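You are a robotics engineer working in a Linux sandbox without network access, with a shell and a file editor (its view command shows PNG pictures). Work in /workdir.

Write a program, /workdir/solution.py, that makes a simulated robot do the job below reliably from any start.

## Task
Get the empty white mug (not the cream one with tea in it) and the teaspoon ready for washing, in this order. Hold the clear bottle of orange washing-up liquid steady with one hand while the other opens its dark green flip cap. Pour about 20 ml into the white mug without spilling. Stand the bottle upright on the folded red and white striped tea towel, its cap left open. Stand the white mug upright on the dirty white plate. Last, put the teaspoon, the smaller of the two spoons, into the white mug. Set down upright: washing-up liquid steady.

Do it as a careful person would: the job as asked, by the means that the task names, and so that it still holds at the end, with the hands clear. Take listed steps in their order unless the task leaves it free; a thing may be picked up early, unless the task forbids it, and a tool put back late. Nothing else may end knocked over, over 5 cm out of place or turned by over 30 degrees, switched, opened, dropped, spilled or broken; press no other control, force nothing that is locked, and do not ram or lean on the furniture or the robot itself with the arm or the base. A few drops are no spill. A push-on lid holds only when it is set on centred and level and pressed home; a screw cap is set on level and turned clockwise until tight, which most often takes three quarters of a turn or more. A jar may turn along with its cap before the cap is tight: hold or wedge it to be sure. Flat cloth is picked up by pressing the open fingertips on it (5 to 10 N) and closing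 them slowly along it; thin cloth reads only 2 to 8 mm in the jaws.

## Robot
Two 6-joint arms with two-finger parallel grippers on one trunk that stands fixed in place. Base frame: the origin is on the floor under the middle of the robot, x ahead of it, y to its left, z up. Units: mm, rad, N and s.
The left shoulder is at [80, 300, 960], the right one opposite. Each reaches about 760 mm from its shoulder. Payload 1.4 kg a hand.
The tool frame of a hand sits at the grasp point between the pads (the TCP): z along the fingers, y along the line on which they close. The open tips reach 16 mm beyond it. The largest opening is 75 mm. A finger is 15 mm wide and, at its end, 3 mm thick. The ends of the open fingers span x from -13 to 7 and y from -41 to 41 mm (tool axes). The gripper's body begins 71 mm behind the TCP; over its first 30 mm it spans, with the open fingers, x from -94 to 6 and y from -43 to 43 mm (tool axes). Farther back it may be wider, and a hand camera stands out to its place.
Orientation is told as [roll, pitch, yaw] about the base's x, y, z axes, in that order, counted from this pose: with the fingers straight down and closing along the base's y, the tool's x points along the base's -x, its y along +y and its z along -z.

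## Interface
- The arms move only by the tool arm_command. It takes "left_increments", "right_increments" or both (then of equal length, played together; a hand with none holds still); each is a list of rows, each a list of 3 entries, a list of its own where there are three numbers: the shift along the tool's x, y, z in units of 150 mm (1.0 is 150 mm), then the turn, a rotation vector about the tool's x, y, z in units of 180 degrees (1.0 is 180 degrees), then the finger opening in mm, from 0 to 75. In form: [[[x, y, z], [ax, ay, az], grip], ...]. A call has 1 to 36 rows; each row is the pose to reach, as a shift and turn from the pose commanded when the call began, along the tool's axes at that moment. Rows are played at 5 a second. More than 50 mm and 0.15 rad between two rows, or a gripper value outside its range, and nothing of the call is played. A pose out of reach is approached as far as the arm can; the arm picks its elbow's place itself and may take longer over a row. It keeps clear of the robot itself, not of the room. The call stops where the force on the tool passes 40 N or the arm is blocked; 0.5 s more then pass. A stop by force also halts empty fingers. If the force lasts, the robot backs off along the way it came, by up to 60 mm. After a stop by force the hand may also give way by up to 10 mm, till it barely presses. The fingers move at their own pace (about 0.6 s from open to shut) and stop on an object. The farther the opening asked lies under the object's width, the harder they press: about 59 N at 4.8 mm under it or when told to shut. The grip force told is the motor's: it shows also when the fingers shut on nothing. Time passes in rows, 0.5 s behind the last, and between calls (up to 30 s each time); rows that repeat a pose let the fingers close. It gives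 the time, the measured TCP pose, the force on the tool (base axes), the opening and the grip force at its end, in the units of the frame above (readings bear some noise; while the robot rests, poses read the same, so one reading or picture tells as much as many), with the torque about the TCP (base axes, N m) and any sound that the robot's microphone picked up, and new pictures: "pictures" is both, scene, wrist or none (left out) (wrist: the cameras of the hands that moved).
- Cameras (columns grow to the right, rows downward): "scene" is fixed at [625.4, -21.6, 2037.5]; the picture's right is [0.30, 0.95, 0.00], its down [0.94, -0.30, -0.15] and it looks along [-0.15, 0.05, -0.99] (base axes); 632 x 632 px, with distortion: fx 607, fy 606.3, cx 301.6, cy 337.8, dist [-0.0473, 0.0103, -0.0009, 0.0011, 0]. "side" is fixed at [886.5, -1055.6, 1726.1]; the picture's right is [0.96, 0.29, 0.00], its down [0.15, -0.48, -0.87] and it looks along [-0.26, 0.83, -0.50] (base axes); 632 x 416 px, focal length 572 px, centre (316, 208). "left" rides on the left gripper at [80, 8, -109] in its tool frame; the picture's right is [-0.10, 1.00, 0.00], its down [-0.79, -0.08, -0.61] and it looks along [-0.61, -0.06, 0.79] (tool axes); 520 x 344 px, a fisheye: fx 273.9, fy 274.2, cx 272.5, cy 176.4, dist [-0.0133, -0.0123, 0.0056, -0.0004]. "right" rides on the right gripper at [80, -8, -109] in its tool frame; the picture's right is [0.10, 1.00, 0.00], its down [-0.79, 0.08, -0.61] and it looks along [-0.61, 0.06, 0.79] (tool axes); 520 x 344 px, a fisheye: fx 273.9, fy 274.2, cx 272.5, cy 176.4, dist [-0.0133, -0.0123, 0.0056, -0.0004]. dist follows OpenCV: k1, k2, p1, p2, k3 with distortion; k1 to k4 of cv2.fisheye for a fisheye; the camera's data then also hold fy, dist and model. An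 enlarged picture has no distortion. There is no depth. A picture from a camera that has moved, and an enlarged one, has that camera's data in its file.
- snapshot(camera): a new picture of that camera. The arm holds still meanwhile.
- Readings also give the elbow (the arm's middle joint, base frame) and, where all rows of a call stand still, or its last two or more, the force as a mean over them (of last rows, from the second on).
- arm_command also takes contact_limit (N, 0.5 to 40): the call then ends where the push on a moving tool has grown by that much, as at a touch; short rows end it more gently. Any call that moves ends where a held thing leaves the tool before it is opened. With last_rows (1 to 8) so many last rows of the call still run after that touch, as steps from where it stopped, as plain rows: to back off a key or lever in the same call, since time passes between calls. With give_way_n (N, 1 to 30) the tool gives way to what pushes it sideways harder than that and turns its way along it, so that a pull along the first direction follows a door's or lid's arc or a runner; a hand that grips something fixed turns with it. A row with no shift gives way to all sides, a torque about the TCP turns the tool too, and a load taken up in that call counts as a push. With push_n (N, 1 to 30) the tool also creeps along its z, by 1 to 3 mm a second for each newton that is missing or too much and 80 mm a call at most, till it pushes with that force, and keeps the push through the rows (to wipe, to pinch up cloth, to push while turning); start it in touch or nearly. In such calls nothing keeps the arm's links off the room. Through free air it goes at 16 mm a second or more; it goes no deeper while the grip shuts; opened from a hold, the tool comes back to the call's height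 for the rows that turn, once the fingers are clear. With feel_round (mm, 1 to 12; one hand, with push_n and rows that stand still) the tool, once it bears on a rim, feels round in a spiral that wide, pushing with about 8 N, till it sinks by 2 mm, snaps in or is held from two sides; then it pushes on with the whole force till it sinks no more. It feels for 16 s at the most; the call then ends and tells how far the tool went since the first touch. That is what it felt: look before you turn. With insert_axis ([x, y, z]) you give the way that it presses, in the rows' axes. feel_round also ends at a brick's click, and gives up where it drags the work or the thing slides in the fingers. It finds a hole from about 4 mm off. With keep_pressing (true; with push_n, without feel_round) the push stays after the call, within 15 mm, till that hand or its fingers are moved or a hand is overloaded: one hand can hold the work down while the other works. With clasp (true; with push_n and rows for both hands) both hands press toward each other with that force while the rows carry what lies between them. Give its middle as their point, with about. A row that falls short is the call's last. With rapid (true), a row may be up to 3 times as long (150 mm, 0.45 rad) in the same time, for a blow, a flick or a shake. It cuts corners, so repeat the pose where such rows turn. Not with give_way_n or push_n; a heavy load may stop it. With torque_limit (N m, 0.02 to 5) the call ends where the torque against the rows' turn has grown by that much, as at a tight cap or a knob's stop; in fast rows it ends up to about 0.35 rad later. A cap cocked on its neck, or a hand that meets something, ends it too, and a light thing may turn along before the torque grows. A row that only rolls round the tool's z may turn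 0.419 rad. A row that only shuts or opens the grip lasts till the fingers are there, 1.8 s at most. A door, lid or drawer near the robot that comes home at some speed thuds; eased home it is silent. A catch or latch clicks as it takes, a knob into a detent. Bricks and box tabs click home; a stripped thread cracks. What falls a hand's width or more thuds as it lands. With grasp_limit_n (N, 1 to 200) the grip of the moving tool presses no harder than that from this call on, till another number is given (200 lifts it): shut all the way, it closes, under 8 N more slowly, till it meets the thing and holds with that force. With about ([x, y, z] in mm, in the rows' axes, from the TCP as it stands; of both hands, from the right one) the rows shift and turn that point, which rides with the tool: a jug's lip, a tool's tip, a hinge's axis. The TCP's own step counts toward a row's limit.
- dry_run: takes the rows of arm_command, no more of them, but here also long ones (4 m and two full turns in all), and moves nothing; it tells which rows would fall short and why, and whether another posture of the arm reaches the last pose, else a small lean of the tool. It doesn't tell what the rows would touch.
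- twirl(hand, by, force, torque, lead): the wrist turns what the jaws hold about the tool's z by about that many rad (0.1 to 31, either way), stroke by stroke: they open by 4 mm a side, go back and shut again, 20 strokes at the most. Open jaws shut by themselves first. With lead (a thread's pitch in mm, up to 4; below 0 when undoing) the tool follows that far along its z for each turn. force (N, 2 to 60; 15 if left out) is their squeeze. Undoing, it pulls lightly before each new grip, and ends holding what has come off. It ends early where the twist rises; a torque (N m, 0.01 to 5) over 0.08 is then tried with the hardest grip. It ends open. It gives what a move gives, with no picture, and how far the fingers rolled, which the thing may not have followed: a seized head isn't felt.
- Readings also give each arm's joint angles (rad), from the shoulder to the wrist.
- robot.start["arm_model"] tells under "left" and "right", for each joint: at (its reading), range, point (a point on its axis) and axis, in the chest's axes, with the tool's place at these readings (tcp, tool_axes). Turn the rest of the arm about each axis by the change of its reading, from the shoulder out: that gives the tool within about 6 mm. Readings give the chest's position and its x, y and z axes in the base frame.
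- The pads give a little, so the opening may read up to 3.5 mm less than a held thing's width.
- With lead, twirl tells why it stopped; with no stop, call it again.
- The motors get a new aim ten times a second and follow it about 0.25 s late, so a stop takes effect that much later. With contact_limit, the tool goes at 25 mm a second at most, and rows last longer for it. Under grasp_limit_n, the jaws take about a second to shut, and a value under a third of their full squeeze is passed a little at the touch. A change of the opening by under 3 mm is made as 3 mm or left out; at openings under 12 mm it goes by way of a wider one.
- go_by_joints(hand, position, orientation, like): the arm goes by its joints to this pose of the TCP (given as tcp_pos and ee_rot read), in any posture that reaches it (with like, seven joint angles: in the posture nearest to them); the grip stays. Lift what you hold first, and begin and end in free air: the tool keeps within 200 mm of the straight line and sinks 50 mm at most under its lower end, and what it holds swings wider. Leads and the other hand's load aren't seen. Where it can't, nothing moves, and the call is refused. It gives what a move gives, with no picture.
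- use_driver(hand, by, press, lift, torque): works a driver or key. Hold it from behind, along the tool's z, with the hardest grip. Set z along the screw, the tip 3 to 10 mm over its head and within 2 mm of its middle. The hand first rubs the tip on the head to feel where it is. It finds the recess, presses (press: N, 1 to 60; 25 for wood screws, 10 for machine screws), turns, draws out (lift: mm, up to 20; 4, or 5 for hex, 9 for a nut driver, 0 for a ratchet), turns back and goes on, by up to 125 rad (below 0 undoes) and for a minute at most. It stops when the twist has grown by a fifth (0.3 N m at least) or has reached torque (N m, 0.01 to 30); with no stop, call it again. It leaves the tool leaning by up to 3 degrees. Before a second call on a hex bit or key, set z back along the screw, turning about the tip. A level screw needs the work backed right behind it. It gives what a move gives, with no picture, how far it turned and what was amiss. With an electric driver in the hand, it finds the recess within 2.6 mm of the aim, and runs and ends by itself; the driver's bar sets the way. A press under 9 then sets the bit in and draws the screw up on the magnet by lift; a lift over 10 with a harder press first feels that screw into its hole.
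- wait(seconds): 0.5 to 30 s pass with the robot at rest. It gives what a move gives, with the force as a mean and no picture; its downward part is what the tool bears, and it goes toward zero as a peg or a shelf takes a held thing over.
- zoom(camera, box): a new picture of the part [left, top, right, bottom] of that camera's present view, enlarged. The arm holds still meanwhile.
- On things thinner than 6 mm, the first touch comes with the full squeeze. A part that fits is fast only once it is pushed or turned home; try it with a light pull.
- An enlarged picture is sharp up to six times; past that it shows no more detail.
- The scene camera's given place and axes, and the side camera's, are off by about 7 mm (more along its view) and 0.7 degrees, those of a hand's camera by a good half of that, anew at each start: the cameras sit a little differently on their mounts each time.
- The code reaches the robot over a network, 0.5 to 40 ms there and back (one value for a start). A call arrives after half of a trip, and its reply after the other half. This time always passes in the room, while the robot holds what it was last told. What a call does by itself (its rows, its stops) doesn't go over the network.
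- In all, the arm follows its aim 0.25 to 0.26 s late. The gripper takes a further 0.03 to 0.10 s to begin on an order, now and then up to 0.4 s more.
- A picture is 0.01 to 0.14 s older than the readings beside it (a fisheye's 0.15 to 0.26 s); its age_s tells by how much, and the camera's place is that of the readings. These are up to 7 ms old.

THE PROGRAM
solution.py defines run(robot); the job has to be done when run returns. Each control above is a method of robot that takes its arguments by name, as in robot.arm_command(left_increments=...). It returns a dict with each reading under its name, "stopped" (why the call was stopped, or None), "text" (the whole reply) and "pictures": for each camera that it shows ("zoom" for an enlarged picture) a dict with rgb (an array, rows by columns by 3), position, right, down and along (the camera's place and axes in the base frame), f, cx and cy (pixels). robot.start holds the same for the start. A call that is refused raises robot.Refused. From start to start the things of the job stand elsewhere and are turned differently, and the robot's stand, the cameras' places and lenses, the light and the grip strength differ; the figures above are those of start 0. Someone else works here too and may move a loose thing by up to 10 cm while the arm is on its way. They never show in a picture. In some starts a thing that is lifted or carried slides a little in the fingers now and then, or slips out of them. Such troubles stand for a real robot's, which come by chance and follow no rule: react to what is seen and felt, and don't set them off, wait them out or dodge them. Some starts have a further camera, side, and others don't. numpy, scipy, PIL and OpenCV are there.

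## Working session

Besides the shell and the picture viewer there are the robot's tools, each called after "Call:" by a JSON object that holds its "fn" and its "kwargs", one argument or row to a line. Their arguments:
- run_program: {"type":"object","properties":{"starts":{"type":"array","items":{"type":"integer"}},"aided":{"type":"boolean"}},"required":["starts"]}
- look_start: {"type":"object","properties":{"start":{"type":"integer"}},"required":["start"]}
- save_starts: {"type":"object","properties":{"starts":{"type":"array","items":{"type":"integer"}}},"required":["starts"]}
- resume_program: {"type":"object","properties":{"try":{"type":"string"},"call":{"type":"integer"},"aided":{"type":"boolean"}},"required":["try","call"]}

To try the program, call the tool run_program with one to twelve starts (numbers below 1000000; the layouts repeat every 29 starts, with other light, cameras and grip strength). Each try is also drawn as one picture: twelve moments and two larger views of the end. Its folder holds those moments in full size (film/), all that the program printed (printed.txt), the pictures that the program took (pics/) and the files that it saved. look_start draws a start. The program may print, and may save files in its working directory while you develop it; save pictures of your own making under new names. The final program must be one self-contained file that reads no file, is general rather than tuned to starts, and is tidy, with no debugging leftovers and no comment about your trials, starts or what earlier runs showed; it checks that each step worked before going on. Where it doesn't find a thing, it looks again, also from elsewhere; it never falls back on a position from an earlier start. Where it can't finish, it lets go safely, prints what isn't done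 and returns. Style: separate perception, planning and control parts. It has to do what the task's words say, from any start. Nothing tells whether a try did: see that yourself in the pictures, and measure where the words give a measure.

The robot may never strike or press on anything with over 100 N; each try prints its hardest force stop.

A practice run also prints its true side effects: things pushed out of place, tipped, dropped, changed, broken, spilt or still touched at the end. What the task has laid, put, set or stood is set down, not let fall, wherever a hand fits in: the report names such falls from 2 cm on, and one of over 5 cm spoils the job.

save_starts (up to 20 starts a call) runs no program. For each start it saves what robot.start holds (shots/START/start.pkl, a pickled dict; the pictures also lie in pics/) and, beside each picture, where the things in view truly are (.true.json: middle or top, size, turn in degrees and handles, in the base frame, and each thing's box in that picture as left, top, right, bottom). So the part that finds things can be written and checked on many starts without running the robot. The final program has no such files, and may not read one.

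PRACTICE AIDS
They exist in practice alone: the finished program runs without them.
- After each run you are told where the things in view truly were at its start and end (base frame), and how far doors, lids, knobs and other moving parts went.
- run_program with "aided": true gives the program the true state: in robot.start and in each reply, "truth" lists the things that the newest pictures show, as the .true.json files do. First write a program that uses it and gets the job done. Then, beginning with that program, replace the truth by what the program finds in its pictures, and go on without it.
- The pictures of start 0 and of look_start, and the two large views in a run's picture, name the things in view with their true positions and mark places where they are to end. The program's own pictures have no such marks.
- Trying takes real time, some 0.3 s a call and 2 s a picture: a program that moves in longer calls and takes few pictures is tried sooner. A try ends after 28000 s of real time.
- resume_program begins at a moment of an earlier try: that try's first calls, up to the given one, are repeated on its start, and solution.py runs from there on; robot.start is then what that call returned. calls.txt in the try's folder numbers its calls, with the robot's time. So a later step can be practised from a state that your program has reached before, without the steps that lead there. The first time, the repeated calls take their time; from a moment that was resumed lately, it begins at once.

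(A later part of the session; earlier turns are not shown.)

```bash
cd /workdir; cat src/10_head.py src/20_perception.py | head -c 29000
```

```text
"""Get the white mug and the teaspoon ready for washing.

The file has five parts: geometry, perception, planning, control and the job itself.
Lengths are in mm, angles in rad and forces in N. A pose is a 4x4 matrix in the base frame as the
scene camera measures it; each arm's model is shifted into that frame by what its hand camera sees.
"""
from contextlib import suppress
from dataclasses import dataclass, field, replace
from functools import cached_property
from itertools import product

import cv2
import numpy as np
from scipy import ndimage
from scipy.sparse.csgraph import dijkstra
from scipy.spatial.transform import Rotation

# ======================================================================================
# Geometry: the things, poses and the arms' kinematics
# ======================================================================================

rad = np.radians
UP = np.array([0.0, 0.0, 1.0])
WORKTOP = 900.0

# A thing's frame has its origin where it stands. Its x runs along the bottle's wide side (the
# cap's tab is toward -y, the hinge toward +y), toward the mug's handle or toward the spoon's bowl.
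BOTTLE_SECTIONS = ((41.4, 22.4, 4.0), (41.4, 22.4, 162.5), (37.0, 20.3, 178.0))
BOTTLE_THICKNESS = 44.6
FLANGE_RADIUS, COLLAR_RADIUS, COLLAR_FOOT, COLLAR_TOP = 18.2, 15.3, 194.5, 213.5
LID_RADIUS, LID_TOP, HINGE_OFFSET, SPOUT_RADIUS = 12.5, 222.2, 14.0, 3.7
TAB_REACH, TAB_HALF_WIDTH = 15.8, 6.3
MUG_RADIUS, MUG_BORE, MUG_HEIGHT, MUG_FLOOR = 39.4, 36.1, 95.0, 6.0
PLATE_RADIUS, PLATE_RIM, PLATE_WELL, WELL_RADIUS = 100.0, 19.0, 6.0, 62.0
TOWEL_SIDE, TOWEL_HEIGHT = 160.0, 16.0
SPOON_LENGTH, LARGER_SPOON_LENGTH = 140.0, 189.0
SUPPORT_HEIGHT = {"towel": TOWEL_HEIGHT, "plate": PLATE_WELL}
PARKED = np.array([0.0, -0.7, 1.9, 0.75, np.pi / 2, 0.0])


class Trouble(Exception):
    """A step did not go as planned."""


def shift(x=0.0, y=0.0, z=0.0):
    """Translations; the arguments broadcast."""
    x, y, z = np.broadcast_arrays(x, y, z)
    pose = np.zeros(x.shape + (4, 4)) + np.eye(4)
    pose[..., 0, 3], pose[..., 1, 3], pose[..., 2, 3] = x, y, z
    return pose


def turn(axis, angle):
    """Rotations about the axis "x", "y" or "z"."""
    i, j = {"x": (1, 2), "y": (2, 0), "z": (0, 1)}[axis]
    pose = np.zeros(np.shape(angle) + (4, 4)) + np.eye(4)
    pose[..., i, i] = pose[..., j, j] = np.cos(angle)
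    pose[..., j, i], pose[..., i, j] = np.sin(angle), -np.sin(angle)
    return pose


def standing(x, y, yaw=0.0, z=WORKTOP):
    return shift(x, y, z) @ turn("z", yaw)


def pointing(yaw, pitch):
    """Orientation of a hand whose fingers point toward yaw and downward by pitch."""
    return turn("z", yaw) @ turn("y", np.pi / 2 + np.asarray(pitch))


def inverse(pose):
    return np.linalg.inv(pose)


def place_of(pose):
    return pose[..., :3, 3]


def yaw_of(pose):
    return np.arctan2(pose[..., 1, 0], pose[..., 0, 0])


def transform(pose, points):
    """Points of a pose's frame in the outer frame."""
    points = np.asarray(points, float)
    if points.ndim == 1:
        return pose[..., :3, :3] @ points + pose[..., :3, 3]
    return points @ np.swapaxes(pose[..., :3, :3], -1, -2) + pose[..., None, :3, 3]


def wrap(angle):
    return (angle + np.pi) % (2 * np.pi) - np.pi


def length(vectors):
    return np.linalg.norm(vectors, axis=-1)


def rotation_vector(pose):
    return Rotation.from_matrix(pose[..., :3, :3]).as_rotvec()


def nudged(pose, centre, twists):
    """A pose after a shift and a turn about a centre, both in the outer frame's axes: [..., 6]."""
    moves = shift(*np.moveaxis(centre + twists[..., :3], -1, 0))
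    moves[..., :3, :3] = Rotation.from_rotvec(twists[..., 3:]).as_matrix()
    return moves @ shift(*-centre) @ pose


def straight(start, end):
    """Closely spaced poses on the straight way from one pose to another."""
    spin = rotation_vector(inverse(start) @ end)
    step = place_of(end) - place_of(start)
    share = np.linspace(0, 1, 2 + int(max(length(step) / 8, length(spin) / 0.05)))[:, None]
    poses = shift(*(place_of(start) + share * step).T)
    poses[:, :3, :3] = start[:3, :3] @ Rotation.from_rotvec(share * spin).as_matrix()
    return poses


class Kinematics:
    """One arm: a swivel, three parallel bends, a sideways tilt of the wrist and a roll."""

    LIMITS = np.array([[-2.583, -1.536, 0.035, -1.536, 0.035, -2.059],
                       [3.019, 2.059, 3.054, 1.536, 3.107, 2.059]])
    SHOULDER, UPPER_ARM, FOREARM, FOREARM_KINK, WRIST = 20.0, 264.0, 252.24, 0.2402, 73.9
    TOOL = shift(43.8, 0.0, 166.4)
    LEAST_ELBOW_BEND, MOST_WRIST_TILT = 0.22, rad(76)

    def __init__(self, side, chest):
        self.side = side
        self.sign = -1 if side == "left" else 1
        self.mount = np.asarray(chest, float) + [60.0, -300.0 * self.sign, 0.0]
        self.offset, self.zero = np.zeros(3), np.zeros(6)

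    @property
    def origin(self):
        return self.mount + self.offset

    def frames(self, joints):
        """The frame behind each joint, and last the tool's."""
        swivel, shoulder, elbow, bend, tilt, roll = np.moveaxis(joints + self.zero, -1, 0)
        links = [turn("z", self.sign * swivel),
                 shift(self.SHOULDER) @ turn("y", shoulder),
                 shift(z=self.UPPER_ARM) @ turn("y", elbow - self.FOREARM_KINK),
                 shift(z=self.FOREARM) @ turn("y", bend + self.FOREARM_KINK),
                 shift(z=self.WRIST) @ turn("x", self.sign * (tilt - np.pi / 2)),
                 turn("z", self.sign * roll),
                 self.TOOL]
        frames = [shift(*self.origin)]
        for link in links:
            frames.append(frames[-1] @ link)
        return frames[1:]

    def pose(self, joints):
        return self.frames(joints)[-1]

    def solve(self, pose):
        """Joint angles for tool poses, and their slack to the nearest limit (below 0: out of reach)."""
        wrist = place_of(pose @ inverse(self.TOOL)) - self.origin
        swivel = np.arctan2(wrist[..., 1], wrist[..., 0])
        local = turn("z", -swivel) @ pose
        tilt = -np.arcsin(np.clip(local[..., 1, 2], -1, 1))
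        roll = np.arctan2(local[..., 1, 0], local[..., 1, 1])
        slope = np.arctan2(local[..., 0, 2], local[..., 2, 2]) % (2 * np.pi)
        out = length(wrist[..., :2]) - self.SHOULDER - self.WRIST * np.sin(slope)
        rise = wrist[..., 2] - self.WRIST * np.cos(slope)
        upper, fore = self.UPPER_ARM, self.FOREARM
        elbow = np.arccos(np.clip((out ** 2 + rise ** 2 - upper ** 2 - fore ** 2) / (2 * upper * fore), -1, 1))
        shoulder = np.arctan2(out, rise) - np.arctan2(fore * np.sin(elbow), upper + fore * np.cos(elbow))
        joints = np.stack([self.sign * swivel, shoulder, elbow + self.FOREARM_KINK,
                           slope - shoulder - elbow - self.FOREARM_KINK,
                           np.pi / 2 + self.sign * tilt, self.sign * roll], -1) - self.zero
        slack = np.minimum(joints - self.LIMITS[0], self.LIMITS[1] - joints).min(-1)
        return joints, np.minimum.reduce([slack, elbow - self.LEAST_ELBOW_BEND, self.MOST_WRIST_TILT - abs(tilt)])

    def jacobian(self, joints, point):
        """How a point that rides with the tool moves and turns with each joint: [..., joint, 6]."""
        frames = self.frames(joints)
        point = transform(frames[-1], point)
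        signs = [self.sign, 1, 1, 1, self.sign, self.sign]
        axes = [sign * frame[..., :3, column] for frame, column, sign in zip(frames, (2, 1, 1, 1, 0, 2), signs)]
        return np.stack([np.concatenate([np.cross(axis, point - place_of(frame)), axis], -1)
                         for frame, axis in zip(frames, axes)], -2)


# ======================================================================================
# Perception: finding the things in pictures
# ======================================================================================

CELL, OUTLINE_ERROR = 2.0, 0.35
GRID = np.stack(np.meshgrid(np.arange(-200, 1000, CELL), np.arange(-950, 950, CELL), indexing="ij"), -1)


def camera_pose(picture):
    pose = shift(*picture["position"])
    pose[:3, :3] = np.transpose([picture["right"], picture["down"], picture["along"]])
    return pose


def look_up(image, pixels, border=cv2.BORDER_REPLICATE):
    """Interpolated values of an image at pixels [..., (column, row)]."""
    count = pixels.size // 2
    maps = np.zeros((count // 1024 + 1, 1024, 2), np.float32)
    maps.reshape(-1, 2)[:count] = pixels.reshape(-1, 2)
    values = cv2.remap(image, maps, None, cv2.INTER_LINEAR, borderMode=border)
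    return values.reshape(-1, *image.shape[2:])[:count].reshape(pixels.shape[:-1] + image.shape[2:])


def blur(image, sigma):
    return cv2.GaussianBlur(np.asarray(image, np.float32), (0, 0), sigma)


def gradients(image):
    return [cv2.Sobel(image, cv2.CV_32F, *order) / 8 for order in ((1, 0), (0, 1))]


def disc(radius):
    return cv2.getStructuringElement(cv2.MORPH_ELLIPSE, (2 * int(radius / CELL) + 1,) * 2)


def brightness(colour):
    return colour.mean(-1)


def tealness(colour):
    return colour[..., 1] - colour[..., 0] - abs(colour[..., 1] - colour[..., 2])


def redness(colour):
    return colour[..., 0] - colour[..., 1:].max(-1)


def warmth(colour):
    return colour[..., 0] - colour[..., 2]


def middle_of(outline, pose):
    return transform(pose, outline.mean((0, 1)))


def spread(sideways, upward=0.0, yaw=0.0, tilt=0.0):
    """The covariance of a twist."""
    return np.diag(np.maximum([sideways, sideways, upward, tilt, tilt, yaw], 1e-6) ** 2)


@dataclass
class Sighting:
    """A thing's pose as fitted, and the twist about centre that led there from the pose expected."""
    pose: np.ndarray
    score: float
    centre: np.ndarray = None
    twist: np.ndarray = None
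    information: np.ndarray = None
    lid: float = None


class View:
    """A picture, in logarithmic colours, with the camera that took it."""

    def __init__(self, picture, camera=None):
        self.picture = picture
        self.camera = camera_pose(picture) if camera is None else camera
        self.colour = np.log(picture["rgb"].astype(np.float32) + 12)
        self.size = np.array(self.colour.shape[1::-1])
        self.softened = {}

    def project(self, points):
        x, y, z = np.moveaxis((points - place_of(self.camera)) @ self.camera[:3, :3], -1, 0)
        model, k = self.picture.get("model"), self.picture.get("dist")
        if model == "fisheye":
            off_axis = np.hypot(x, y) + 1e-9
            angle = np.arctan2(off_axis, z)
            gain = angle * np.polyval([*k[::-1], 1], angle ** 2) / off_axis
            x, y = x * gain, y * gain
        else:
            x, y = x / np.maximum(z, 1), y / np.maximum(z, 1)
            if k is not None:
                square = np.minimum(x * x + y * y, 2)
                gain = 1 + k[0] * square + k[1] * square ** 2 + 2 * k[2] * y + 2 * k[3] * x
                x, y = x * gain + k[3] * square, y * gain + k[2] * square
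        return np.stack([self.picture["cx"] + self.picture["f"] * x,
                         self.picture["cy"] + self.picture.get("fy", self.picture["f"]) * y], -1)

    def scale(self, point):
        """Pixels per mm at a point."""
        return self.picture["f"] / length(point - place_of(self.camera))

    def shows(self, points):
        pixels = self.project(points)
        return ((pixels > 1) & (pixels < self.size - 2)).all(-1)

    def colours(self, points):
        return look_up(self.colour, self.project(points))

    def box(self, point, radius):
        """The part of the picture to enlarge for a look at a point's surroundings."""
        half = np.clip(radius * self.scale(point), self.size[0] / 12, self.size[1] / 2 - 1)
        centre = np.clip(self.project(point), half, self.size - half)
        return [int(value) for value in (*(centre - half), *(centre + half))]

    @cached_property
    def edges(self):
        """Each pixel's edge direction as a doubled angle, of length up to one."""
        across, down = gradients(blur(self.colour, 1.0))
        field = np.dstack([(down ** 2 - across ** 2).sum(-1), -2 * (across * down).sum(-1)])
        return field / ((across ** 2 + down ** 2).sum(-1, keepdims=True) + 0.035 ** 2)

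    def only(self, pixels):
        """This view with the edges of these pixels alone."""
        view = View(self.picture, self.camera)
        view.edges = self.edges * pixels[..., None]
        return view

    def agreement(self, outline, poses, tolerance=1.0):
        """How well an outline [n, 2, 3] lies on the picture's edges (up to one) at each of the poses."""
        if tolerance not in self.softened:
            self.softened[tolerance] = blur(self.edges, tolerance)
        start, end = (self.project(transform(poses, outline[:, i])) for i in (0, 1))
        edges = look_up(self.softened[tolerance], (start + end) / 2, cv2.BORDER_CONSTANT)
        dx, dy = np.moveaxis(end - start, -1, 0)
        alike = (edges[..., 0] * (dx * dx - dy * dy) + edges[..., 1] * 2 * dx * dy) / (dx * dx + dy * dy + 1e-6)
        return alike.mean(-1)

    def fit(self, outline, pose, covariance):
        """Shift and turn a thing, whose twist has this covariance, till its outline lies on the edges."""
        random, draws, reach = np.random.default_rng(0), np.zeros((1, 6)), 1.4
        root, centre = np.linalg.cholesky(covariance).T, middle_of(outline, pose)
        tolerance = self.scale(centre) * np.sqrt(covariance.diagonal().max()) / 4
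        for count, shrink in [(4000, 0.4)] + [(500, 0.66)] * 10:
            draws = np.vstack([draws, random.choice(draws, count) + random.normal(0, reach, (count, 6))])
            merits = self.agreement(outline, nudged(pose, centre, draws @ root), max(tolerance, 1.0))
            draws = draws[np.argsort(0.003 * (draws ** 2).sum(-1) - merits)[:25]]
            reach, tolerance = reach * shrink, tolerance * 0.7
        found = nudged(pose, centre, draws[0] @ root)
        return Sighting(found, float(self.agreement(outline, found)), centre, draws[0] @ root,
                        self.information(outline, found))

    def information(self, outline, pose):
        """The inverse covariance of a twist that was fitted with this outline."""
        ends = self.project(transform(pose, outline.reshape(-1, 3))).reshape(-1, 2, 2)
        normals = (ends[:, 1] - ends[:, 0])[:, ::-1] * [1, -1]
        middles, centre, steps = outline.mean(1), middle_of(outline, pose), np.array([1, 1, 1, 0.01, 0.01, 0.01])
        moves = self.project(transform(nudged(pose, centre, np.diag(steps)), middles)) - ends.mean(1)
        rates = (moves * normals).sum(-1) / (length(normals) + 1e-9)
        rates /= steps[:, None] * self.scale(centre) * OUTLINE_ERROR
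        return rates @ rates.T / len(outline)


# --- Outlines: short strokes along the edges that a thing shows, in its own frame


def ring(radius, height, count=48):
    angles = np.linspace(0, 2 * np.pi, count, endpoint=False)
    return np.stack([radius * np.cos(angles), radius * np.sin(angles), np.full(count, float(height))], -1)


def bottle_body():
    oval = np.sign(ring(1, 1)) * abs(ring(1, 1)) ** 0.8
    return np.vstack([oval * section for section in BOTTLE_SECTIONS])


def strokes(corners, count, closed=True, drawn=np.asarray):
    """A chain of corners cut into strokes that are equally long as drawn."""
    corners = np.array([*corners, corners[0]] if closed else corners, float)
    along = np.concatenate([[0], np.cumsum(length(np.diff(drawn(corners), axis=0)))])
    points = np.stack([np.interp(np.linspace(0, along[-1], count + 1), along, axis) for axis in corners.T], -1)
    return np.stack([points[:-1], points[1:]], 1)


def silhouette(view, pose, points, count):
    """The outline of a convex body."""
    def drawn(corners):
        return view.project(transform(pose, corners)).astype(np.float32)
    return strokes(points[cv2.convexHull(drawn(points), returnPoints=False).ravel()], count, drawn=drawn)


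def hinged(angle):
    """The lid's motion in the bottle's frame."""
    return shift(0, HINGE_OFFSET, COLLAR_TOP) @ turn("x", -angle) @ shift(0, -HINGE_OFFSET, -COLLAR_TOP)


def lid_outline(view, bottle, angle):
    lid = np.vstack([ring(LID_RADIUS, COLLAR_TOP), ring(LID_RADIUS, LID_TOP - 1.2)])
    return silhouette(view, bottle, transform(hinged(angle), lid), 24)


def cap_outline(view, bottle):
    """The collar as seen from above."""
    collar = np.vstack([ring(FLANGE_RADIUS, COLLAR_FOOT), ring(COLLAR_RADIUS, COLLAR_TOP)])
    return np.vstack([silhouette(view, bottle, collar, 24), strokes(ring(COLLAR_RADIUS, COLLAR_TOP), 24)])


def bottle_outline(view, bottle, lid_angle):
    tab = [(x * TAB_HALF_WIDTH, y, LID_TOP) for x, y in ((-1, -9), (-1, -TAB_REACH), (1, -TAB_REACH), (1, -9))]
    parts = [silhouette(view, bottle, bottle_body(), 40), cap_outline(view, bottle),
             lid_outline(view, bottle, lid_angle), strokes(transform(hinged(lid_angle), tab), 32)]
    return np.vstack(parts + [strokes(ring(SPOUT_RADIUS, COLLAR_TOP), 16)] * int(lid_angle > rad(90)))


def near_side(view, bottle, radius, height):
    """The half of a ring round the bottle's axis that faces the camera."""
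    eye = transform(inverse(bottle), place_of(view.camera))
    return transform(turn("z", np.arctan2(eye[1], eye[0]) - rad(82.5)), ring(radius, height)[:23])


def collar_side_outline(view, bottle):
    foot, top = near_side(view, bottle, COLLAR_RADIUS, 197.8), near_side(view, bottle, 14.5, 213.9)
    return strokes(np.vstack([foot, top[::-1]]), 72)


def cap_side_outline(view, bottle, lid_angle):
    top = near_side(view, bottle, 11.9, 221.6)
    shut_lid = strokes([top[0] - 4 * UP, *top, top[-1] - 4 * UP], 36, closed=False)
    return np.vstack([collar_side_outline(view, bottle)] + [shut_lid] * int(lid_angle < rad(20)))


def flank_outline(view, bottle):
    """The two edges of the bottle's body as seen from the side."""
    eye, section = transform(inverse(bottle), place_of(view.camera)), bottle_body()[:48]
    bearings = wrap(np.arctan2(*(section - eye).T[1::-1]) - np.arctan2(-eye[1], -eye[0]))
    return np.vstack([strokes([section[edge] + 6 * UP, section[edge] + 156 * UP], 60, closed=False)
                      for edge in (bearings.argmin(), bearings.argmax())])


def bottle_side_outline(view, bottle, lid_angle):
    """From well below, the lid is hidden and the neck shows through the body as a dark disc."""
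    if transform(inverse(bottle), place_of(view.camera))[2] > 100:
        head = [cap_side_outline(view, bottle, lid_angle)]
    else:
        head = [collar_side_outline(view, bottle)[::2], strokes(ring(17, 189.5), 60)]
    return np.vstack([flank_outline(view, bottle), *head])


def finger_outline(opening):
    corners = np.array([(7.8, 23.3, -53), (7, 7.3, -12.5), (6.5, 3.1, 14.6), (6.5, 0, 14.6), (-3.6, 0, 14.6),
                        (-16.5, 0, 0), (-36.4, 0, -33)])
    edge = strokes(corners + [0, opening / 2, 0], 60, closed=False)
    return np.vstack([edge, edge * [1, -1, 1]])


def plate_outline():
    return strokes(ring(PLATE_RADIUS - 0.5, PLATE_RIM - 1), 96)


def rim_outline():
    return np.vstack([strokes(ring(radius, MUG_HEIGHT - 1.5), 48) for radius in (MUG_RADIUS, MUG_BORE)])


def towel_corners():
    return transform(turn("z", np.pi / 4), ring(TOWEL_SIDE / np.sqrt(2), TOWEL_HEIGHT - 4, 4))


def spoon_corners():
    side = np.array([(-70, 1.5, 2), (-67, 4.1, 2), (-45, 3.9, 4), (-20, 3.0, 8), (8, 1.9, 13), (18, 2.3, 13),
                     (23, 3.3, 12), (28, 9.0, 10), (36, 13.5, 9), (45, 14.5, 9), (55, 13.1, 10), (64, 8.5, 10),
                     (69, 3.4, 10)])
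    return np.vstack([side, side[::-1] * [1, -1, 1]])


# --- The search of the whole worktop


def cells(points):
    """Where points lie in the grid, as (column, row)."""
    return ((points[..., :2] - GRID[0, 0]) / CELL)[..., ::-1]


def grid_points(height):
    return np.dstack([GRID, np.full(GRID.shape[:2], WORKTOP + height)])


def stencil(corners, yaw=0.0):
    """A shape drawn to the grid's scale, weighted by its perimeter."""
    pixels = transform(turn("z", yaw), corners)[:, 1::-1] / CELL
    half = int(length(pixels).max()) + 2
    fine = cv2.fillPoly(np.zeros((8 * half + 4,) * 2, np.float32), [np.int32((pixels + half + 0.5) * 4)], 1.0)
    shape = cv2.resize(fine, (2 * half + 1,) * 2, interpolation=cv2.INTER_AREA)
    return shape / cv2.arcLength(np.float32(pixels), True)


def match_map(feature, stencils):
    """For each cell, the share of the best stencil's border along which the feature falls outward."""
    across, down = gradients(blur(feature, 0.7))
    size = np.hypot(across, down) + 0.05
    outflow = -gradients(across / size)[0] - gradients(down / size)[1]
    scores = np.array([cv2.filter2D(outflow, -1, shape) for shape in stencils])
    return scores.max(0), scores.argmax(0)


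def peaks(scores, count):
    """The best cells within the arms' range, at least 30 mm apart."""
    in_range = np.hypot(GRID[..., 0] - 60, abs(GRID[..., 1]) - 300) < 900
    rows, columns = np.nonzero((scores == cv2.dilate(scores, disc(30))) & in_range)
    best = np.argsort(-scores[rows, columns])[:count]
    return list(zip(rows[best], columns[best]))


def find_plate(view):
    scores, _ = match_map(brightness(view.colours(grid_points(PLATE_RIM))), [stencil(ring(PLATE_RADIUS, 0))])
    cell = peaks(scores, 1)[0]
    return Sighting(view.fit(plate_outline(), standing(*GRID[cell]), spread(3)).pose, scores[cell])


def find_towel(view):
    points = grid_points(TOWEL_HEIGHT - 3)
    red = np.uint8((redness(view.colours(points)) > 0.45) & view.shows(points))
    cloth = cv2.morphologyEx(red, cv2.MORPH_CLOSE, disc(14)).astype(np.float32)
    yaws = np.arange(0, np.pi / 2, rad(5))
    stencils = [stencil(towel_corners(), yaw) for yaw in yaws]
    scores, best = match_map(cloth, stencils)
    cover = np.max([cv2.filter2D(cloth, -1, shape / shape.sum()) for shape in stencils], 0)
    cell = peaks(scores / 4 + cover, 1)[0]
    return Sighting(standing(*GRID[cell], yaws[best[cell]]), cover[cell])


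def spot_bottle(view, _):
    """Where the dark green cap is."""
    teal = tealness(view.colours(grid_points(COLLAR_TOP)))
    scores = cv2.filter2D(teal.clip(0, 0.3), -1, disc(14) / disc(14).sum())
    return [standing(*GRID[cell]) for cell in peaks(scores, 1)]


def spot_mug(view, poses):
    """The rim of a mug's size that is most nearly as white as the plate's and has no dark tea inside."""
    plate_rim = transform(poses["plate"], ring(PLATE_RADIUS - 9, PLATE_RIM - 3))
    if view.shows(plate_rim).sum() < 6:
        return []
    white = np.median(view.colours(plate_rim[view.shows(plate_rim)]), 0)
    band = np.vstack([ring(MUG_RADIUS + 1, 0)[[*range(48), 0]], ring(MUG_BORE - 2, 0)[[0, *range(47, -1, -1)]]])
    scores, _ = match_map(brightness(view.colours(grid_points(MUG_HEIGHT))), [stencil(band)])
    ranked = []
    for cell in peaks(scores, 8):
        mug = view.fit(strokes(ring(MUG_RADIUS, MUG_HEIGHT), 48), standing(*GRID[cell]), spread(3))
        rim, inside = (np.median(view.colours(transform(mug.pose, ring(radius, MUG_HEIGHT))), 0) - white
                       for radius in (MUG_RADIUS - 2, 16))
        off_white = max(-0.1 - brightness(rim), brightness(rim) - 0.4, 0) + max(-1.1 - inside[1], 0)
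        near_last = "mug" in poses and length(place_of(mug.pose - poses["mug"])) < 140
        ranked.append((mug.score - 3 * abs(warmth(rim)) - 2 * off_white + 0.25 * near_last, mug.pose))
    return [pose for merit, pose in sorted(ranked, key=lambda entry: -entry[0])[:1] if merit > 0.3]


def find_worktop(view):
    """Each cell's distance beyond the front edge: the line where the warm floor gives way to the cool stone."""
    seen = view.shows(grid_points(0))
    slope = np.stack(gradients(blur(warmth(view.colours(grid_points(0))), 2))[::-1], -1)[seen]
    fall, places = -slope / (length(slope)[:, None] + 0.01), GRID[seen]
    strong = length(fall) > 0.3
    lines = []
    for normal in ring(1, 0, 720)[np.r_[-160:160], :2]:
        votes = np.bincount((places[strong] @ normal / 4).clip(0).astype(int), fall[strong] @ normal, 160)[40:160]
        lines.append((votes.max(), *normal, 4 * (np.argmax(votes) + 40.5)))
    _, x, y, distance = max(lines)
    return GRID @ [x, y] - distance


def along_sight(view, points, height=WORKTOP):
    """Where the lines of sight to points cross a height."""
    eye = place_of(view.camera)
    return (eye + (points - eye) * (eye[2] - height) / np.maximum(eye[2] - points[:, 2:], 1))[:, :2]


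def covered(view, points):
    """The cells that a convex body hides or covers in the picture."""
    corners = cv2.convexHull(np.int32(cells(along_sight(view, points))))
    return cv2.fillConvexPoly(np.zeros(GRID.shape[:2], np.uint8), corners, 1)


def beside(view, poses, margin=12):
    """The cells in view where none of these things is seen."""
    taken = np.max([covered(view, hull_of(name, pose)) for name, pose in poses.items()], 0)
    return view.shows(grid_points(0)) & (cv2.dilate(taken, disc(margin)) == 0)


def find_clutter(view, searched):
    """The searched cells that other things take up. Marks too small to be things are left out."""
    across, down = gradients(blur(view.colours(grid_points(0)), 0.8))
    steepness = np.sqrt((across ** 2 + down ** 2).sum(-1))
    grain = cv2.medianBlur(np.uint8(steepness.clip(0, 0.04) * 5000), 45) / 5000
    edges = np.uint8((steepness > np.maximum(3.6 * grain, 0.06)) & searched)
    labels, _ = ndimage.label(cv2.morphologyEx(edges, cv2.MORPH_CLOSE, disc(4)))
    spans = [max(side.stop - side.start for side in box) * CELL for box in ndimage.find_objects(labels)]
    return ndimage.binary_fill_holes(np.array([0, *spans])[labels] > 72)


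def spoon_shapes(feature):
    """For each cell, how well the teaspoon's shape fits a feature there, and at which yaw."""
    yaws = np.arange(0, 2 * np.pi, rad(4))
    scores, best = match_map(feature, [stencil(spoon_corners(), yaw) for yaw in yaws])
    return scores, yaws[best]


def spot_fallen_spoon(view, earlier):
    """Where something like the teaspoon has come or gone since an earlier picture, whatever it lies on."""
    change = view.colours(grid_points(14)) - earlier.colours(grid_points(14))
    scores, yaws = spoon_shapes(abs(change - np.median(change, (0, 1))).max(-1).clip(0.1, 0.45))
    on_worktop = (find_worktop(view) > -20) & view.shows(grid_points(0))
    return [standing(*GRID[cell], yaws[cell]) for cell in peaks(scores * on_worktop, 3)]


def spot_spoon(view, poses):
    """The likeliest places of the teaspoon, among those seen steeply enough for its shape to show.
    Longer cutlery runs on beyond the shape's ends."""
    others = {name: pose for name, pose in poses.items() if name != "spoon"}
    on_worktop, eye = find_worktop(view) > 10, place_of(view.camera)
    steep = length(GRID - eye[:2]) < 1.3 * (eye[2] - WORKTOP)
    colour = view.colours(grid_points(8))
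    contrast = colour - cv2.medianBlur(np.uint8(colour * 45), 35) / np.float32(45)
    feature = np.minimum(abs(brightness(contrast)) + 2 * abs(warmth(contrast)), 0.45)
    scores, yaws = spoon_shapes(feature)
    feature *= beside(view, others) & on_worktop
    beyond = np.array([(x, y, 0) for x in range(76, 100, 2) for y in range(-14, 15, 2)])
    ranked = []
    for cell in peaks(scores * (beside(view, others, 0) & on_worktop & steep), 20):
        spoon = standing(*GRID[cell], yaws[cell])
        ends = look_up(feature, cells(transform(spoon @ turn("z", np.array([0, np.pi])), beyond)))
        profiles = ends.reshape(2, 12, 15).mean(1)
        running_on = (profiles[:, 3:-3].max(1) - profiles.min(1)).max()
        strayed = length(place_of(spoon - poses.get("spoon", spoon))) > 140
        ranked.append((scores[cell] - running_on - 0.15 * strayed, spoon))
    return [pose for _, pose in sorted(ranked, key=lambda entry: -entry[0])[:6]]


# --- Close looks


def green_pixels(view):
    return np.float32(blur(tealness(view.colour), 2) > 0.08)


def measure_bottle(view, guess, play=np.pi):
    """The bottle's pose, turned by play at most from the guess, and its lid's angle. An open lid has to look green;
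    a shut one may be white with glare."""
    green = green_pixels(view)
    by_green = view.only(ndimage.distance_transform_edt(1 - green) < 6 * view.scale(transform(guess, COLLAR_TOP * UP)))
    guess = by_green.fit(cap_outline(view, guess), guess, spread(16)).pose
    guess = view.fit(cap_outline(view, guess), guess, spread(1.5)).pose
    turned, sightings = guess @ turn("z", np.arange(-play, play, rad(4))), []
    for lid in rad([0, 15, 30, 45, 60, 80, 100, 120, 132, 143]):
        best = max(turned, key=lambda pose: view.agreement(bottle_outline(view, pose, lid), pose, 2.0))
        for pose in best @ turn("z", np.array([0, np.pi] if play > 2 else [0])):
            seen = view.fit(bottle_outline(view, pose, lid), pose, spread(1, yaw=0.05))
            lid_face = view.project(transform(seen.pose @ hinged(lid), ring(8, LID_TOP - 4)
```

```bash
cd /workdir; cat src/10_head.py src/20_perception.py | tail -c +29001
```

```text
))
            off_colour = lid > rad(70) and look_up(green, lid_face).mean() < 0.3
            sightings.append(replace(seen, lid=lid, score=seen.score - 0.12 * off_colour))
    return max(sightings, key=lambda sighting: sighting.score)


def measure_tilted_cap(view, guess, lid_angle):
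    """The pose of the bottle that is about to pour. The cap's edges look alike, so it is first placed by its colour."""
    collar = np.vstack([ring(radius, height, 16) for radius in (8, COLLAR_RADIUS) for height in (197, 205, COLLAR_TOP)])
    lid = np.vstack([ring(radius, height, 12) for radius in (6, LID_RADIUS) for height in (COLLAR_TOP, LID_TOP)])
    body = np.vstack([collar, transform(hinged(lid_angle), lid)])
    outline = np.vstack([cap_outline(view, guess), lid_outline(view, guess, lid_angle)])
    steps = np.arange(-48, 49, 1.5)
    poses = shift(steps[:, None], steps).reshape(-1, 4, 4) @ guess
    cover = look_up(green_pixels(view), view.project(transform(poses, body))).mean(-1)
    best = np.argmax(cover + 1.5 * view.agreement(outline, poses, 3.0))
    cap = view.fit(outline, poses[best], spread(1.5, 1, 0.04, 0.04))
    return replace(cap, score=min(cap.score, cover[best]))


def measure_mug(view, guess):
    mug = view.fit(rim_outline(), guess, spread(5))
    turned = mug.pose @ turn("z", np.arange(0, 2 * np.pi, rad(3)))
    sides = np.vstack([strokes([(44, y, 82), (56, y, 84), (68, y, 78)], 8, closed=False) for y in (-6.5, 6.5)])
    top, left, right = (brightness(view.colours(transform(turned, sides[:8, 0] * [1, y, 1]))) for y in (0, -2, 2))
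    standing_out = np.minimum(top - left, 0.4).mean(-1) + np.minimum(top - right, 0.4).mean(-1)
    return Sighting(turned[np.argmax(view.agreement(sides, turned, 2.0) + standing_out)], mug.score)


def measure_spoon(view, guess):
    """The teaspoon's pose; it may lie rolled to a side. Along other cutlery its outline fits without the bowl,
    or worse than a larger one; along the towel's stripes the bowl is red."""
    flat = strokes(spoon_corners(), 130)
    outlines = [transform(shift(z=8) @ turn("x", roll) @ shift(z=-8), flat) for roll in rad([0, -18, 18])]
    spoon, outline = max(((view.fit(outline, guess, spread(5, yaw=0.06)), outline) for outline in outlines),
                         key=lambda entry: entry[0].score)
    bowl = view.agreement(outline[flat[:, 0, 0] > 23], spoon.pose)
    enlarged = flat * LARGER_SPOON_LENGTH / SPOON_LENGTH
    larger = max(view.fit(enlarged, spoon.pose @ shift(x), spread(4, yaw=0.03)).score for x in (-24, 24))
    red = np.percentile(redness(view.colours(transform(spoon.pose, spoon_corners()[7:-7] * [1, 0.6, 1]))), 75) > 0.3
    return replace(spoon, score=min(spoon.score, 1.3 * bowl) * (spoon.score > larger and not red))


def mouth_of(view, mug):
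    """The colours at points all over the mug's mouth."""
    points = np.vstack([ring(radius, MUG_HEIGHT, 3 * radius) for radius in range(2, 34, 2)])
    return look_up(blur(view.colour, 2), view.project(place_of(mug) + points))


def mug_floor(view, mug):
    """Points of the mug's floor that the camera sees through its mouth."""
    points = transform(mug, np.vstack([ring(radius, MUG_FLOOR + 4) for radius in (8, 16, 22, 28, 33)]))
    in_mouth = along_sight(view, points, place_of(mug)[2] + MUG_HEIGHT)
    return points[length(in_mouth - place_of(mug)[:2]) < MUG_BORE - 4]


def outline_of(part, view, pose, lid_angle=0.0):
    """What a thing, or the bottle's cap, is known by where it is expected."""
    outline = {"bottle": lambda: bottle_side_outline(view, pose, lid_angle),
               "cap": lambda: np.vstack([cap_side_outline(view, pose, lid_angle), strokes(ring(15.7, 192.7), 30)]),
               "towel": lambda: strokes(towel_corners(), 96), "spoon": lambda: strokes(spoon_corners(), 130),
               "mug": rim_outline, "plate": plate_outline}[part]()
    return outline[view.shows(transform(pose, outline[:, 0]))]


def shadow_of(view, balls):
    """The cells that these balls (x, y, z, radius) hide from the camera."""
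    eye, shadow = place_of(view.camera), np.zeros(GRID.shape[:2], np.uint8)
    for ball, centre in zip(balls, cells(along_sight(view, balls[:, :3]))):
        gain = (eye[2] - WORKTOP) / (eye[2] - ball[2])
        cv2.circle(shadow, np.int32(centre), int((ball[3] + 20) * gain / CELL), 1, -1)
    return shadow


def unhidden(view, points, balls):
    return look_up(shadow_of(view, balls), cells(along_sight(view, points))) == 0


def hull_of(name, pose):
    """Points whose convex hull holds a thing."""
    points = {"bottle": np.vstack([bottle_body(), ring(32, LID_TOP)]),
              "mug": np.vstack([ring(MUG_RADIUS, 0), ring(MUG_RADIUS, MUG_HEIGHT), [(80, 0, 20), (80, 0, 85)]]),
              "plate": ring(PLATE_RADIUS, PLATE_RIM), "towel": towel_corners() * 1.03, "spoon": spoon_corners()}[name]
    return transform(pose, points)


# --- What the robot knows of the room


@dataclass
class Scene:
    """The job's things, and for each cell its distance to other things and to the bare worktop's border.
    liquid_in_mug is None while that is not known."""
    poses: dict = field(default_factory=dict)
    lid_angle: float = 0.0
    liquid_in_mug: bool = None
    spoon_in_mug: bool = False
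    clutter: np.ndarray = field(default_factory=lambda: np.full(GRID.shape[:2], 1000, np.float32))
    bare: np.ndarray = field(default_factory=lambda: np.zeros(GRID.shape[:2], np.float32))

    def distance(self, name, other):
        return length(place_of(self.poses[name] - self.poses[other])[:2])

    def ground(self, points):
        """How high the plate or the towel rises from the worktop under these points."""
        on_plate, on_towel = (transform(inverse(self.poses[name]), points)[..., :2] for name in ("plate", "towel"))
        return np.maximum(np.interp(length(on_plate), [WELL_RADIUS, PLATE_RADIUS], [PLATE_WELL, PLATE_RIM], right=0),
                          TOWEL_HEIGHT * (abs(on_towel).max(-1) < TOWEL_SIDE / 2))

    def supported(self, name, pose):
        """How a thing rests at this place: upright on what is under it, or, the spoon, tipped till it lies lowest."""
        level = standing(*place_of(pose)[:2], yaw_of(pose))
        if name != "spoon":
            heights = [height for support, height in SUPPORT_HEIGHT.items()
                       if length(place_of(pose - self.poses[support])[:2]) < 75]
            return level @ shift(z=max(heights, default=0))
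        along, slopes = np.linspace(-70, 70, 57), np.linspace(-0.4, 0.4, 41)
        underside = np.interp(along, [-70, -45, 10, 45, 70], [0, 2, 11, 0, 8])
        heights = (self.ground(place_of(level @ shift(along))) - underside - np.outer(slopes, along - 8)).max(-1)
        return level @ shift(8, 0, heights.min()) @ turn("y", -slopes[heights.argmin()]) @ shift(-8)


class Calibration:
    """A Kalman filter for the scene camera's offset and for the zeros of both arms' joints."""

    OFFSET, ZEROS = np.array([20.0, 20.0]), np.array([0.015, 0.02, 0.02, 0.045, 0.045, 0.045])
    THING = spread(3.0, 1.0, 0.03, 0.005)
    DRIFT, GATE = 0.2, 45.0

    def __init__(self, models):
        self.models = models
        self.covariance = np.diag(np.concatenate([self.OFFSET, self.ZEROS, self.ZEROS]) ** 2)
        for model in models:
            model.offset, model.zero = np.zeros(3), np.zeros(6)

    def slots(self, model):
        return 2 + 6 * self.models.index(model) + np.arange(6)

    def loosen(self, model, share=1.0):
        """The zeros change a little with the arm's posture."""
        self.covariance[self.slots(model), self.slots(model)] += (share * self.DRIFT * self.ZEROS) ** 2

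    def effects(self, model, joints, point):
        """How each unknown shifts and turns a point that rides with the hand."""
        effects = np.eye(6, 14) * [[1], [1], [0], [0], [0], [0]]
        effects[:, self.slots(model)] = model.jacobian(joints, transform(inverse(model.pose(joints)), point)).T
        return effects

    def doubt(self, model, joints, point):
        """The covariance of the twist by which a thing at that point may seem to be off."""
        effects = self.effects(model, joints, point)
        return effects @ self.covariance @ effects.T + self.THING

    def learn(self, model, joints, sighting, held=False):
        """Take in a sighting of a standing thing by the hand's camera, or of a held one by the scene camera.
        Gives the twist by which the thing itself is taken to be off, or None for a sighting that cannot be."""
        effects = self.effects(model, joints, sighting.centre) * (1 if held else -1)
        expected = effects @ self.covariance @ effects.T + self.THING
        weights = np.linalg.solve(np.eye(6) + sighting.information @ expected, sighting.information)
        if sighting.twist @ weights @ sighting.twist > self.GATE:
            return None
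        gain = self.covariance @ effects.T @ weights
        change = gain @ sighting.twist
        self.covariance -= gain @ effects @ self.covariance
        for each in self.models:
            each.offset = each.offset + [*change[:2], 0]
            each.zero = each.zero + change[self.slots(each)]
        return self.THING @ weights @ sighting.twist


class Eyes:
    """Takes the pictures and keeps the scene and the calibration up to date."""

    LEAST_SCORE = {"plate": 0.4, "towel": 0.6, "bottle": 0.38, "mug": 0.44, "spoon": 0.38}
    LEAST_SCORE_FROM_HAND = {**LEAST_SCORE, "spoon": 0.54}
    # How a thing is spotted in an overview and measured in an enlarged picture, and the height to centre that on.
    CLOSE_LOOKS = {"bottle": (spot_bottle, measure_bottle, 150), "mug": (spot_mug, measure_mug, 70),
                   "spoon": (spot_spoon, measure_spoon, 0)}

    def __init__(self, link, arms):
        self.link, self.arms = link, arms
        self.scene, self.scores, self.found_in = Scene(), {}, {}
        self.overview = View(link.readings["pictures"]["scene"])
        self.calibration = Calibration([arm.model for arm in arms])
        self.lenses = {arm: link.readings["pictures"][arm.side] for arm in arms}
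        self.mounts = {arm: self.find_mount(arm, self.lenses[arm]) for arm in arms}

    @staticmethod
    def find_mount(arm, picture):
        """The hand camera's true pose in the tool's frame, from where it sees the fingers."""
        told = inverse(arm.nominal.pose(arm.joints)) @ camera_pose(picture)
        fingers = View(picture, told).fit(finger_outline(arm.gap), np.eye(4), spread(4, 4, 0.007, 0.007))
        return inverse(fingers.pose) @ told if fingers.score > 0.4 else told

    def picture(self, camera):
        return self.link.call("snapshot", camera=camera)["pictures"][camera]

    def close_up(self, point, radius=100):
        return View(self.link.call("zoom", camera="scene", box=self.overview.box(point, radius))["pictures"]["zoom"])

    def hand_view(self, arm, point=None, radius=42):
        """What a hand's camera sees once the arm is at rest; enlarged round a point if one is given."""
        self.link.call("wait", seconds=0.5)
        camera = arm.pose @ self.mounts[arm]
        if point is None:
            return View(self.picture(arm.side), camera)
        box = View(self.lenses[arm], camera).box(point, radius)
        return View(self.link.call("zoom", camera=arm.side, box=box)["pictures"]["zoom"], camera)

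    def renew_overview(self):
        self.overview = View(self.picture("scene"))

    def forget_calibration(self):
        self.calibration = Calibration(self.calibration.models)

    def note(self, name, sighting, arm):
        """Take a sighting into the scene if it is good enough, and tell whether it is."""
        if sighting.score < (self.LEAST_SCORE if arm is None else self.LEAST_SCORE_FROM_HAND)[name]:
            return False
        self.scene.poses[name], self.scores[name], self.found_in[name] = sighting.pose, sighting.score, self.overview
        if sighting.lid is not None:
            self.scene.lid_angle = sighting.lid
        return True

    def measure(self, name, guess, arm=None):
        _, measure, height = self.CLOSE_LOOKS[name]
        point = transform(guess, height * UP)
        return measure(self.close_up(point) if arm is None else self.hand_view(arm, point, 100), guess)

    def find(self, name, arm=None):
        """Look for a thing where it was last and then all over. A hand's camera, which tells like things apart
        less well than the one above, keeps to the neighbourhood of where the thing was."""
        scene, view = self.scene, self.overview if arm is None else self.hand_view(arm)
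        if name not in self.CLOSE_LOOKS:
            return self.note(name, {"plate": find_plate, "towel": find_towel}[name](view), arm)

        def guesses():
            if name in scene.poses and arm is None:
                yield scene.poses[name]
                if name == "spoon":
                    yield from spot_fallen_spoon(view, self.found_in[name])
            for guess in self.CLOSE_LOOKS[name][0](view, scene.poses):
                if arm is None or length(place_of(guess - scene.poses.get(name, guess))) < 250:
                    yield guess
        sightings, certain = [], max(self.LEAST_SCORE[name] + 0.1, 0.85 * self.scores.get(name, 0))
        for guess in guesses():
            sightings.append(self.measure(name, scene.supported(name, guess), arm))
            if sightings[-1].score > certain:
                break
        return bool(sightings) and self.note(name, max(sightings, key=lambda sighting: sighting.score), arm)

    def map_worktop(self, robot_balls):
        """Note what else is on the worktop, and where it is bare."""
        view, worktop = self.overview, find_worktop(self.overview)
        open_to_view = shadow_of(view, robot_balls) == 0
        clutter = find_clutter(view, (worktop > 10) & open_to_view & beside(view, self.scene.poses))
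        bare = (worktop > 0) & open_to_view & view.shows(grid_points(0)) & ~clutter
        self.scene.clutter, self.scene.bare = (np.float32(ndimage.distance_transform_edt(region) * CELL)
                                               for region in (~clutter, bare))

    def look_at_lid(self):
        """Note how far the held bottle's lid is open."""
        bottle = self.scene.poses["bottle"]
        seen = measure_bottle(self.close_up(transform(bottle, 150 * UP)), bottle, rad(16))
        if seen.score < 0.3:
            raise Trouble("the lid is not to be seen")
        self.scene.poses["bottle"], self.scene.lid_angle = seen.pose, seen.lid

    def look_for_liquid(self, robot_balls):
        """Note whether there is liquid in the mug, if enough of its floor shows. Glare may whiten most of it."""
        if self.scene.liquid_in_mug:
            return
        mug = self.scene.poses["mug"]
        view = self.close_up(transform(mug, 70 * UP))
        floor, rim = mug_floor(view, mug), transform(mug, ring(MUG_RADIUS - 1.6, MUG_HEIGHT))
        floor, rim = (points[unhidden(view, points, robot_balls)] for points in (floor, rim))
        if len(floor) > 10 and len(rim) > 10 and view.agreement(rim_outline(), mug, 2.0) > 0.15:
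            floor, rim = (look_up(blur(warmth(view.colour), 2), view.project(points)) for points in (floor, rim))
            self.scene.liquid_in_mug = bool(np.percentile(floor, 95) - np.median(rim) > 0.2)

    def mug_mouth(self):
        mug = self.scene.poses["mug"]
        return mouth_of(self.close_up(transform(mug, 70 * UP)), mug)

    def look_for_spoon_in_mug(self, mouth_before):
        """Note whether something has come into the mug's mouth."""
        change = self.mug_mouth() - mouth_before
        self.scene.spoon_in_mug = np.mean(abs(change - np.median(change, 0)).max(-1) > 0.3) > 0.015

    def confirm(self, name, robot_balls):
        """Make sure that what the robot does not hide of a thing is still where it was in the overview."""
        view, pose = View(self.picture("scene")), self.scene.poses[name]
        outline = outline_of(name, view, pose)
        outline = outline[unhidden(view, transform(pose, outline[:, 0]), robot_balls)]
        if len(outline) > 24 and view.agreement(outline, pose, 1.5) < 0.5 * self.overview.agreement(outline, pose, 1.5):
            raise Trouble(f"the {name} has been moved")

    def watch_pouring(self, arm):
        """Look from above at the mug and at the tilted bottle's cap beside it."""
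        bottle = arm.pose @ inverse(arm.grasp)
        spout, mouth = transform(bottle, COLLAR_TOP * UP), transform(self.scene.poses["mug"], MUG_HEIGHT * UP)
        view = self.close_up((spout + mouth) / 2)
        mug = view.fit(rim_outline(), self.scene.poses["mug"], spread(4))
        if mug.score < 0.25:
            raise Trouble("the mug is not where it was")
        self.scene.poses["mug"] = mug.pose
        cap = measure_tilted_cap(view, bottle, self.scene.lid_angle)
        if cap.score < 0.25:
            raise Trouble("the bottle's cap is not where it should be")
        spouts = transform(np.array([cap.pose, bottle @ shift(z=-1)]), COLLAR_TOP * UP)
        miss, per_slide = along_sight(view, spouts, spout[2]) - spout[:2]
        if length(miss) > 18:
            arm.grasp = shift(z=np.clip(miss @ per_slide / (per_slide @ per_slide), 0, 40)) @ arm.grasp
            raise Trouble("the bottle has slid in the fingers")
        arm.grasp = inverse(shift(*miss) @ bottle) @ arm.pose

    def sight(self, arm, part):
        """Look at a standing thing with a hand's camera, and bring hand and thing into agreement."""
        name = "bottle" if part == "cap" else part
        pose = self.scene.poses[name]
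        view = self.hand_view(arm, transform(pose, 207 * UP) if part == "cap" else None)
        outline = outline_of(part, view, pose, self.scene.lid_angle)
        self.calibration.loosen(arm.model)
        seen = view.fit(outline, pose, self.calibration.doubt(arm.model, arm.joints, middle_of(outline, pose)))
        error = self.calibration.learn(arm.model, arm.joints, seen) if seen.score > 0.3 else None
        if error is None:
            raise Trouble(f"the {arm.side} hand does not see the {part} where it was")
        self.scene.poses[name] = nudged(pose, seen.centre, error * [1, 1, 1, 0, 0, 1])
```

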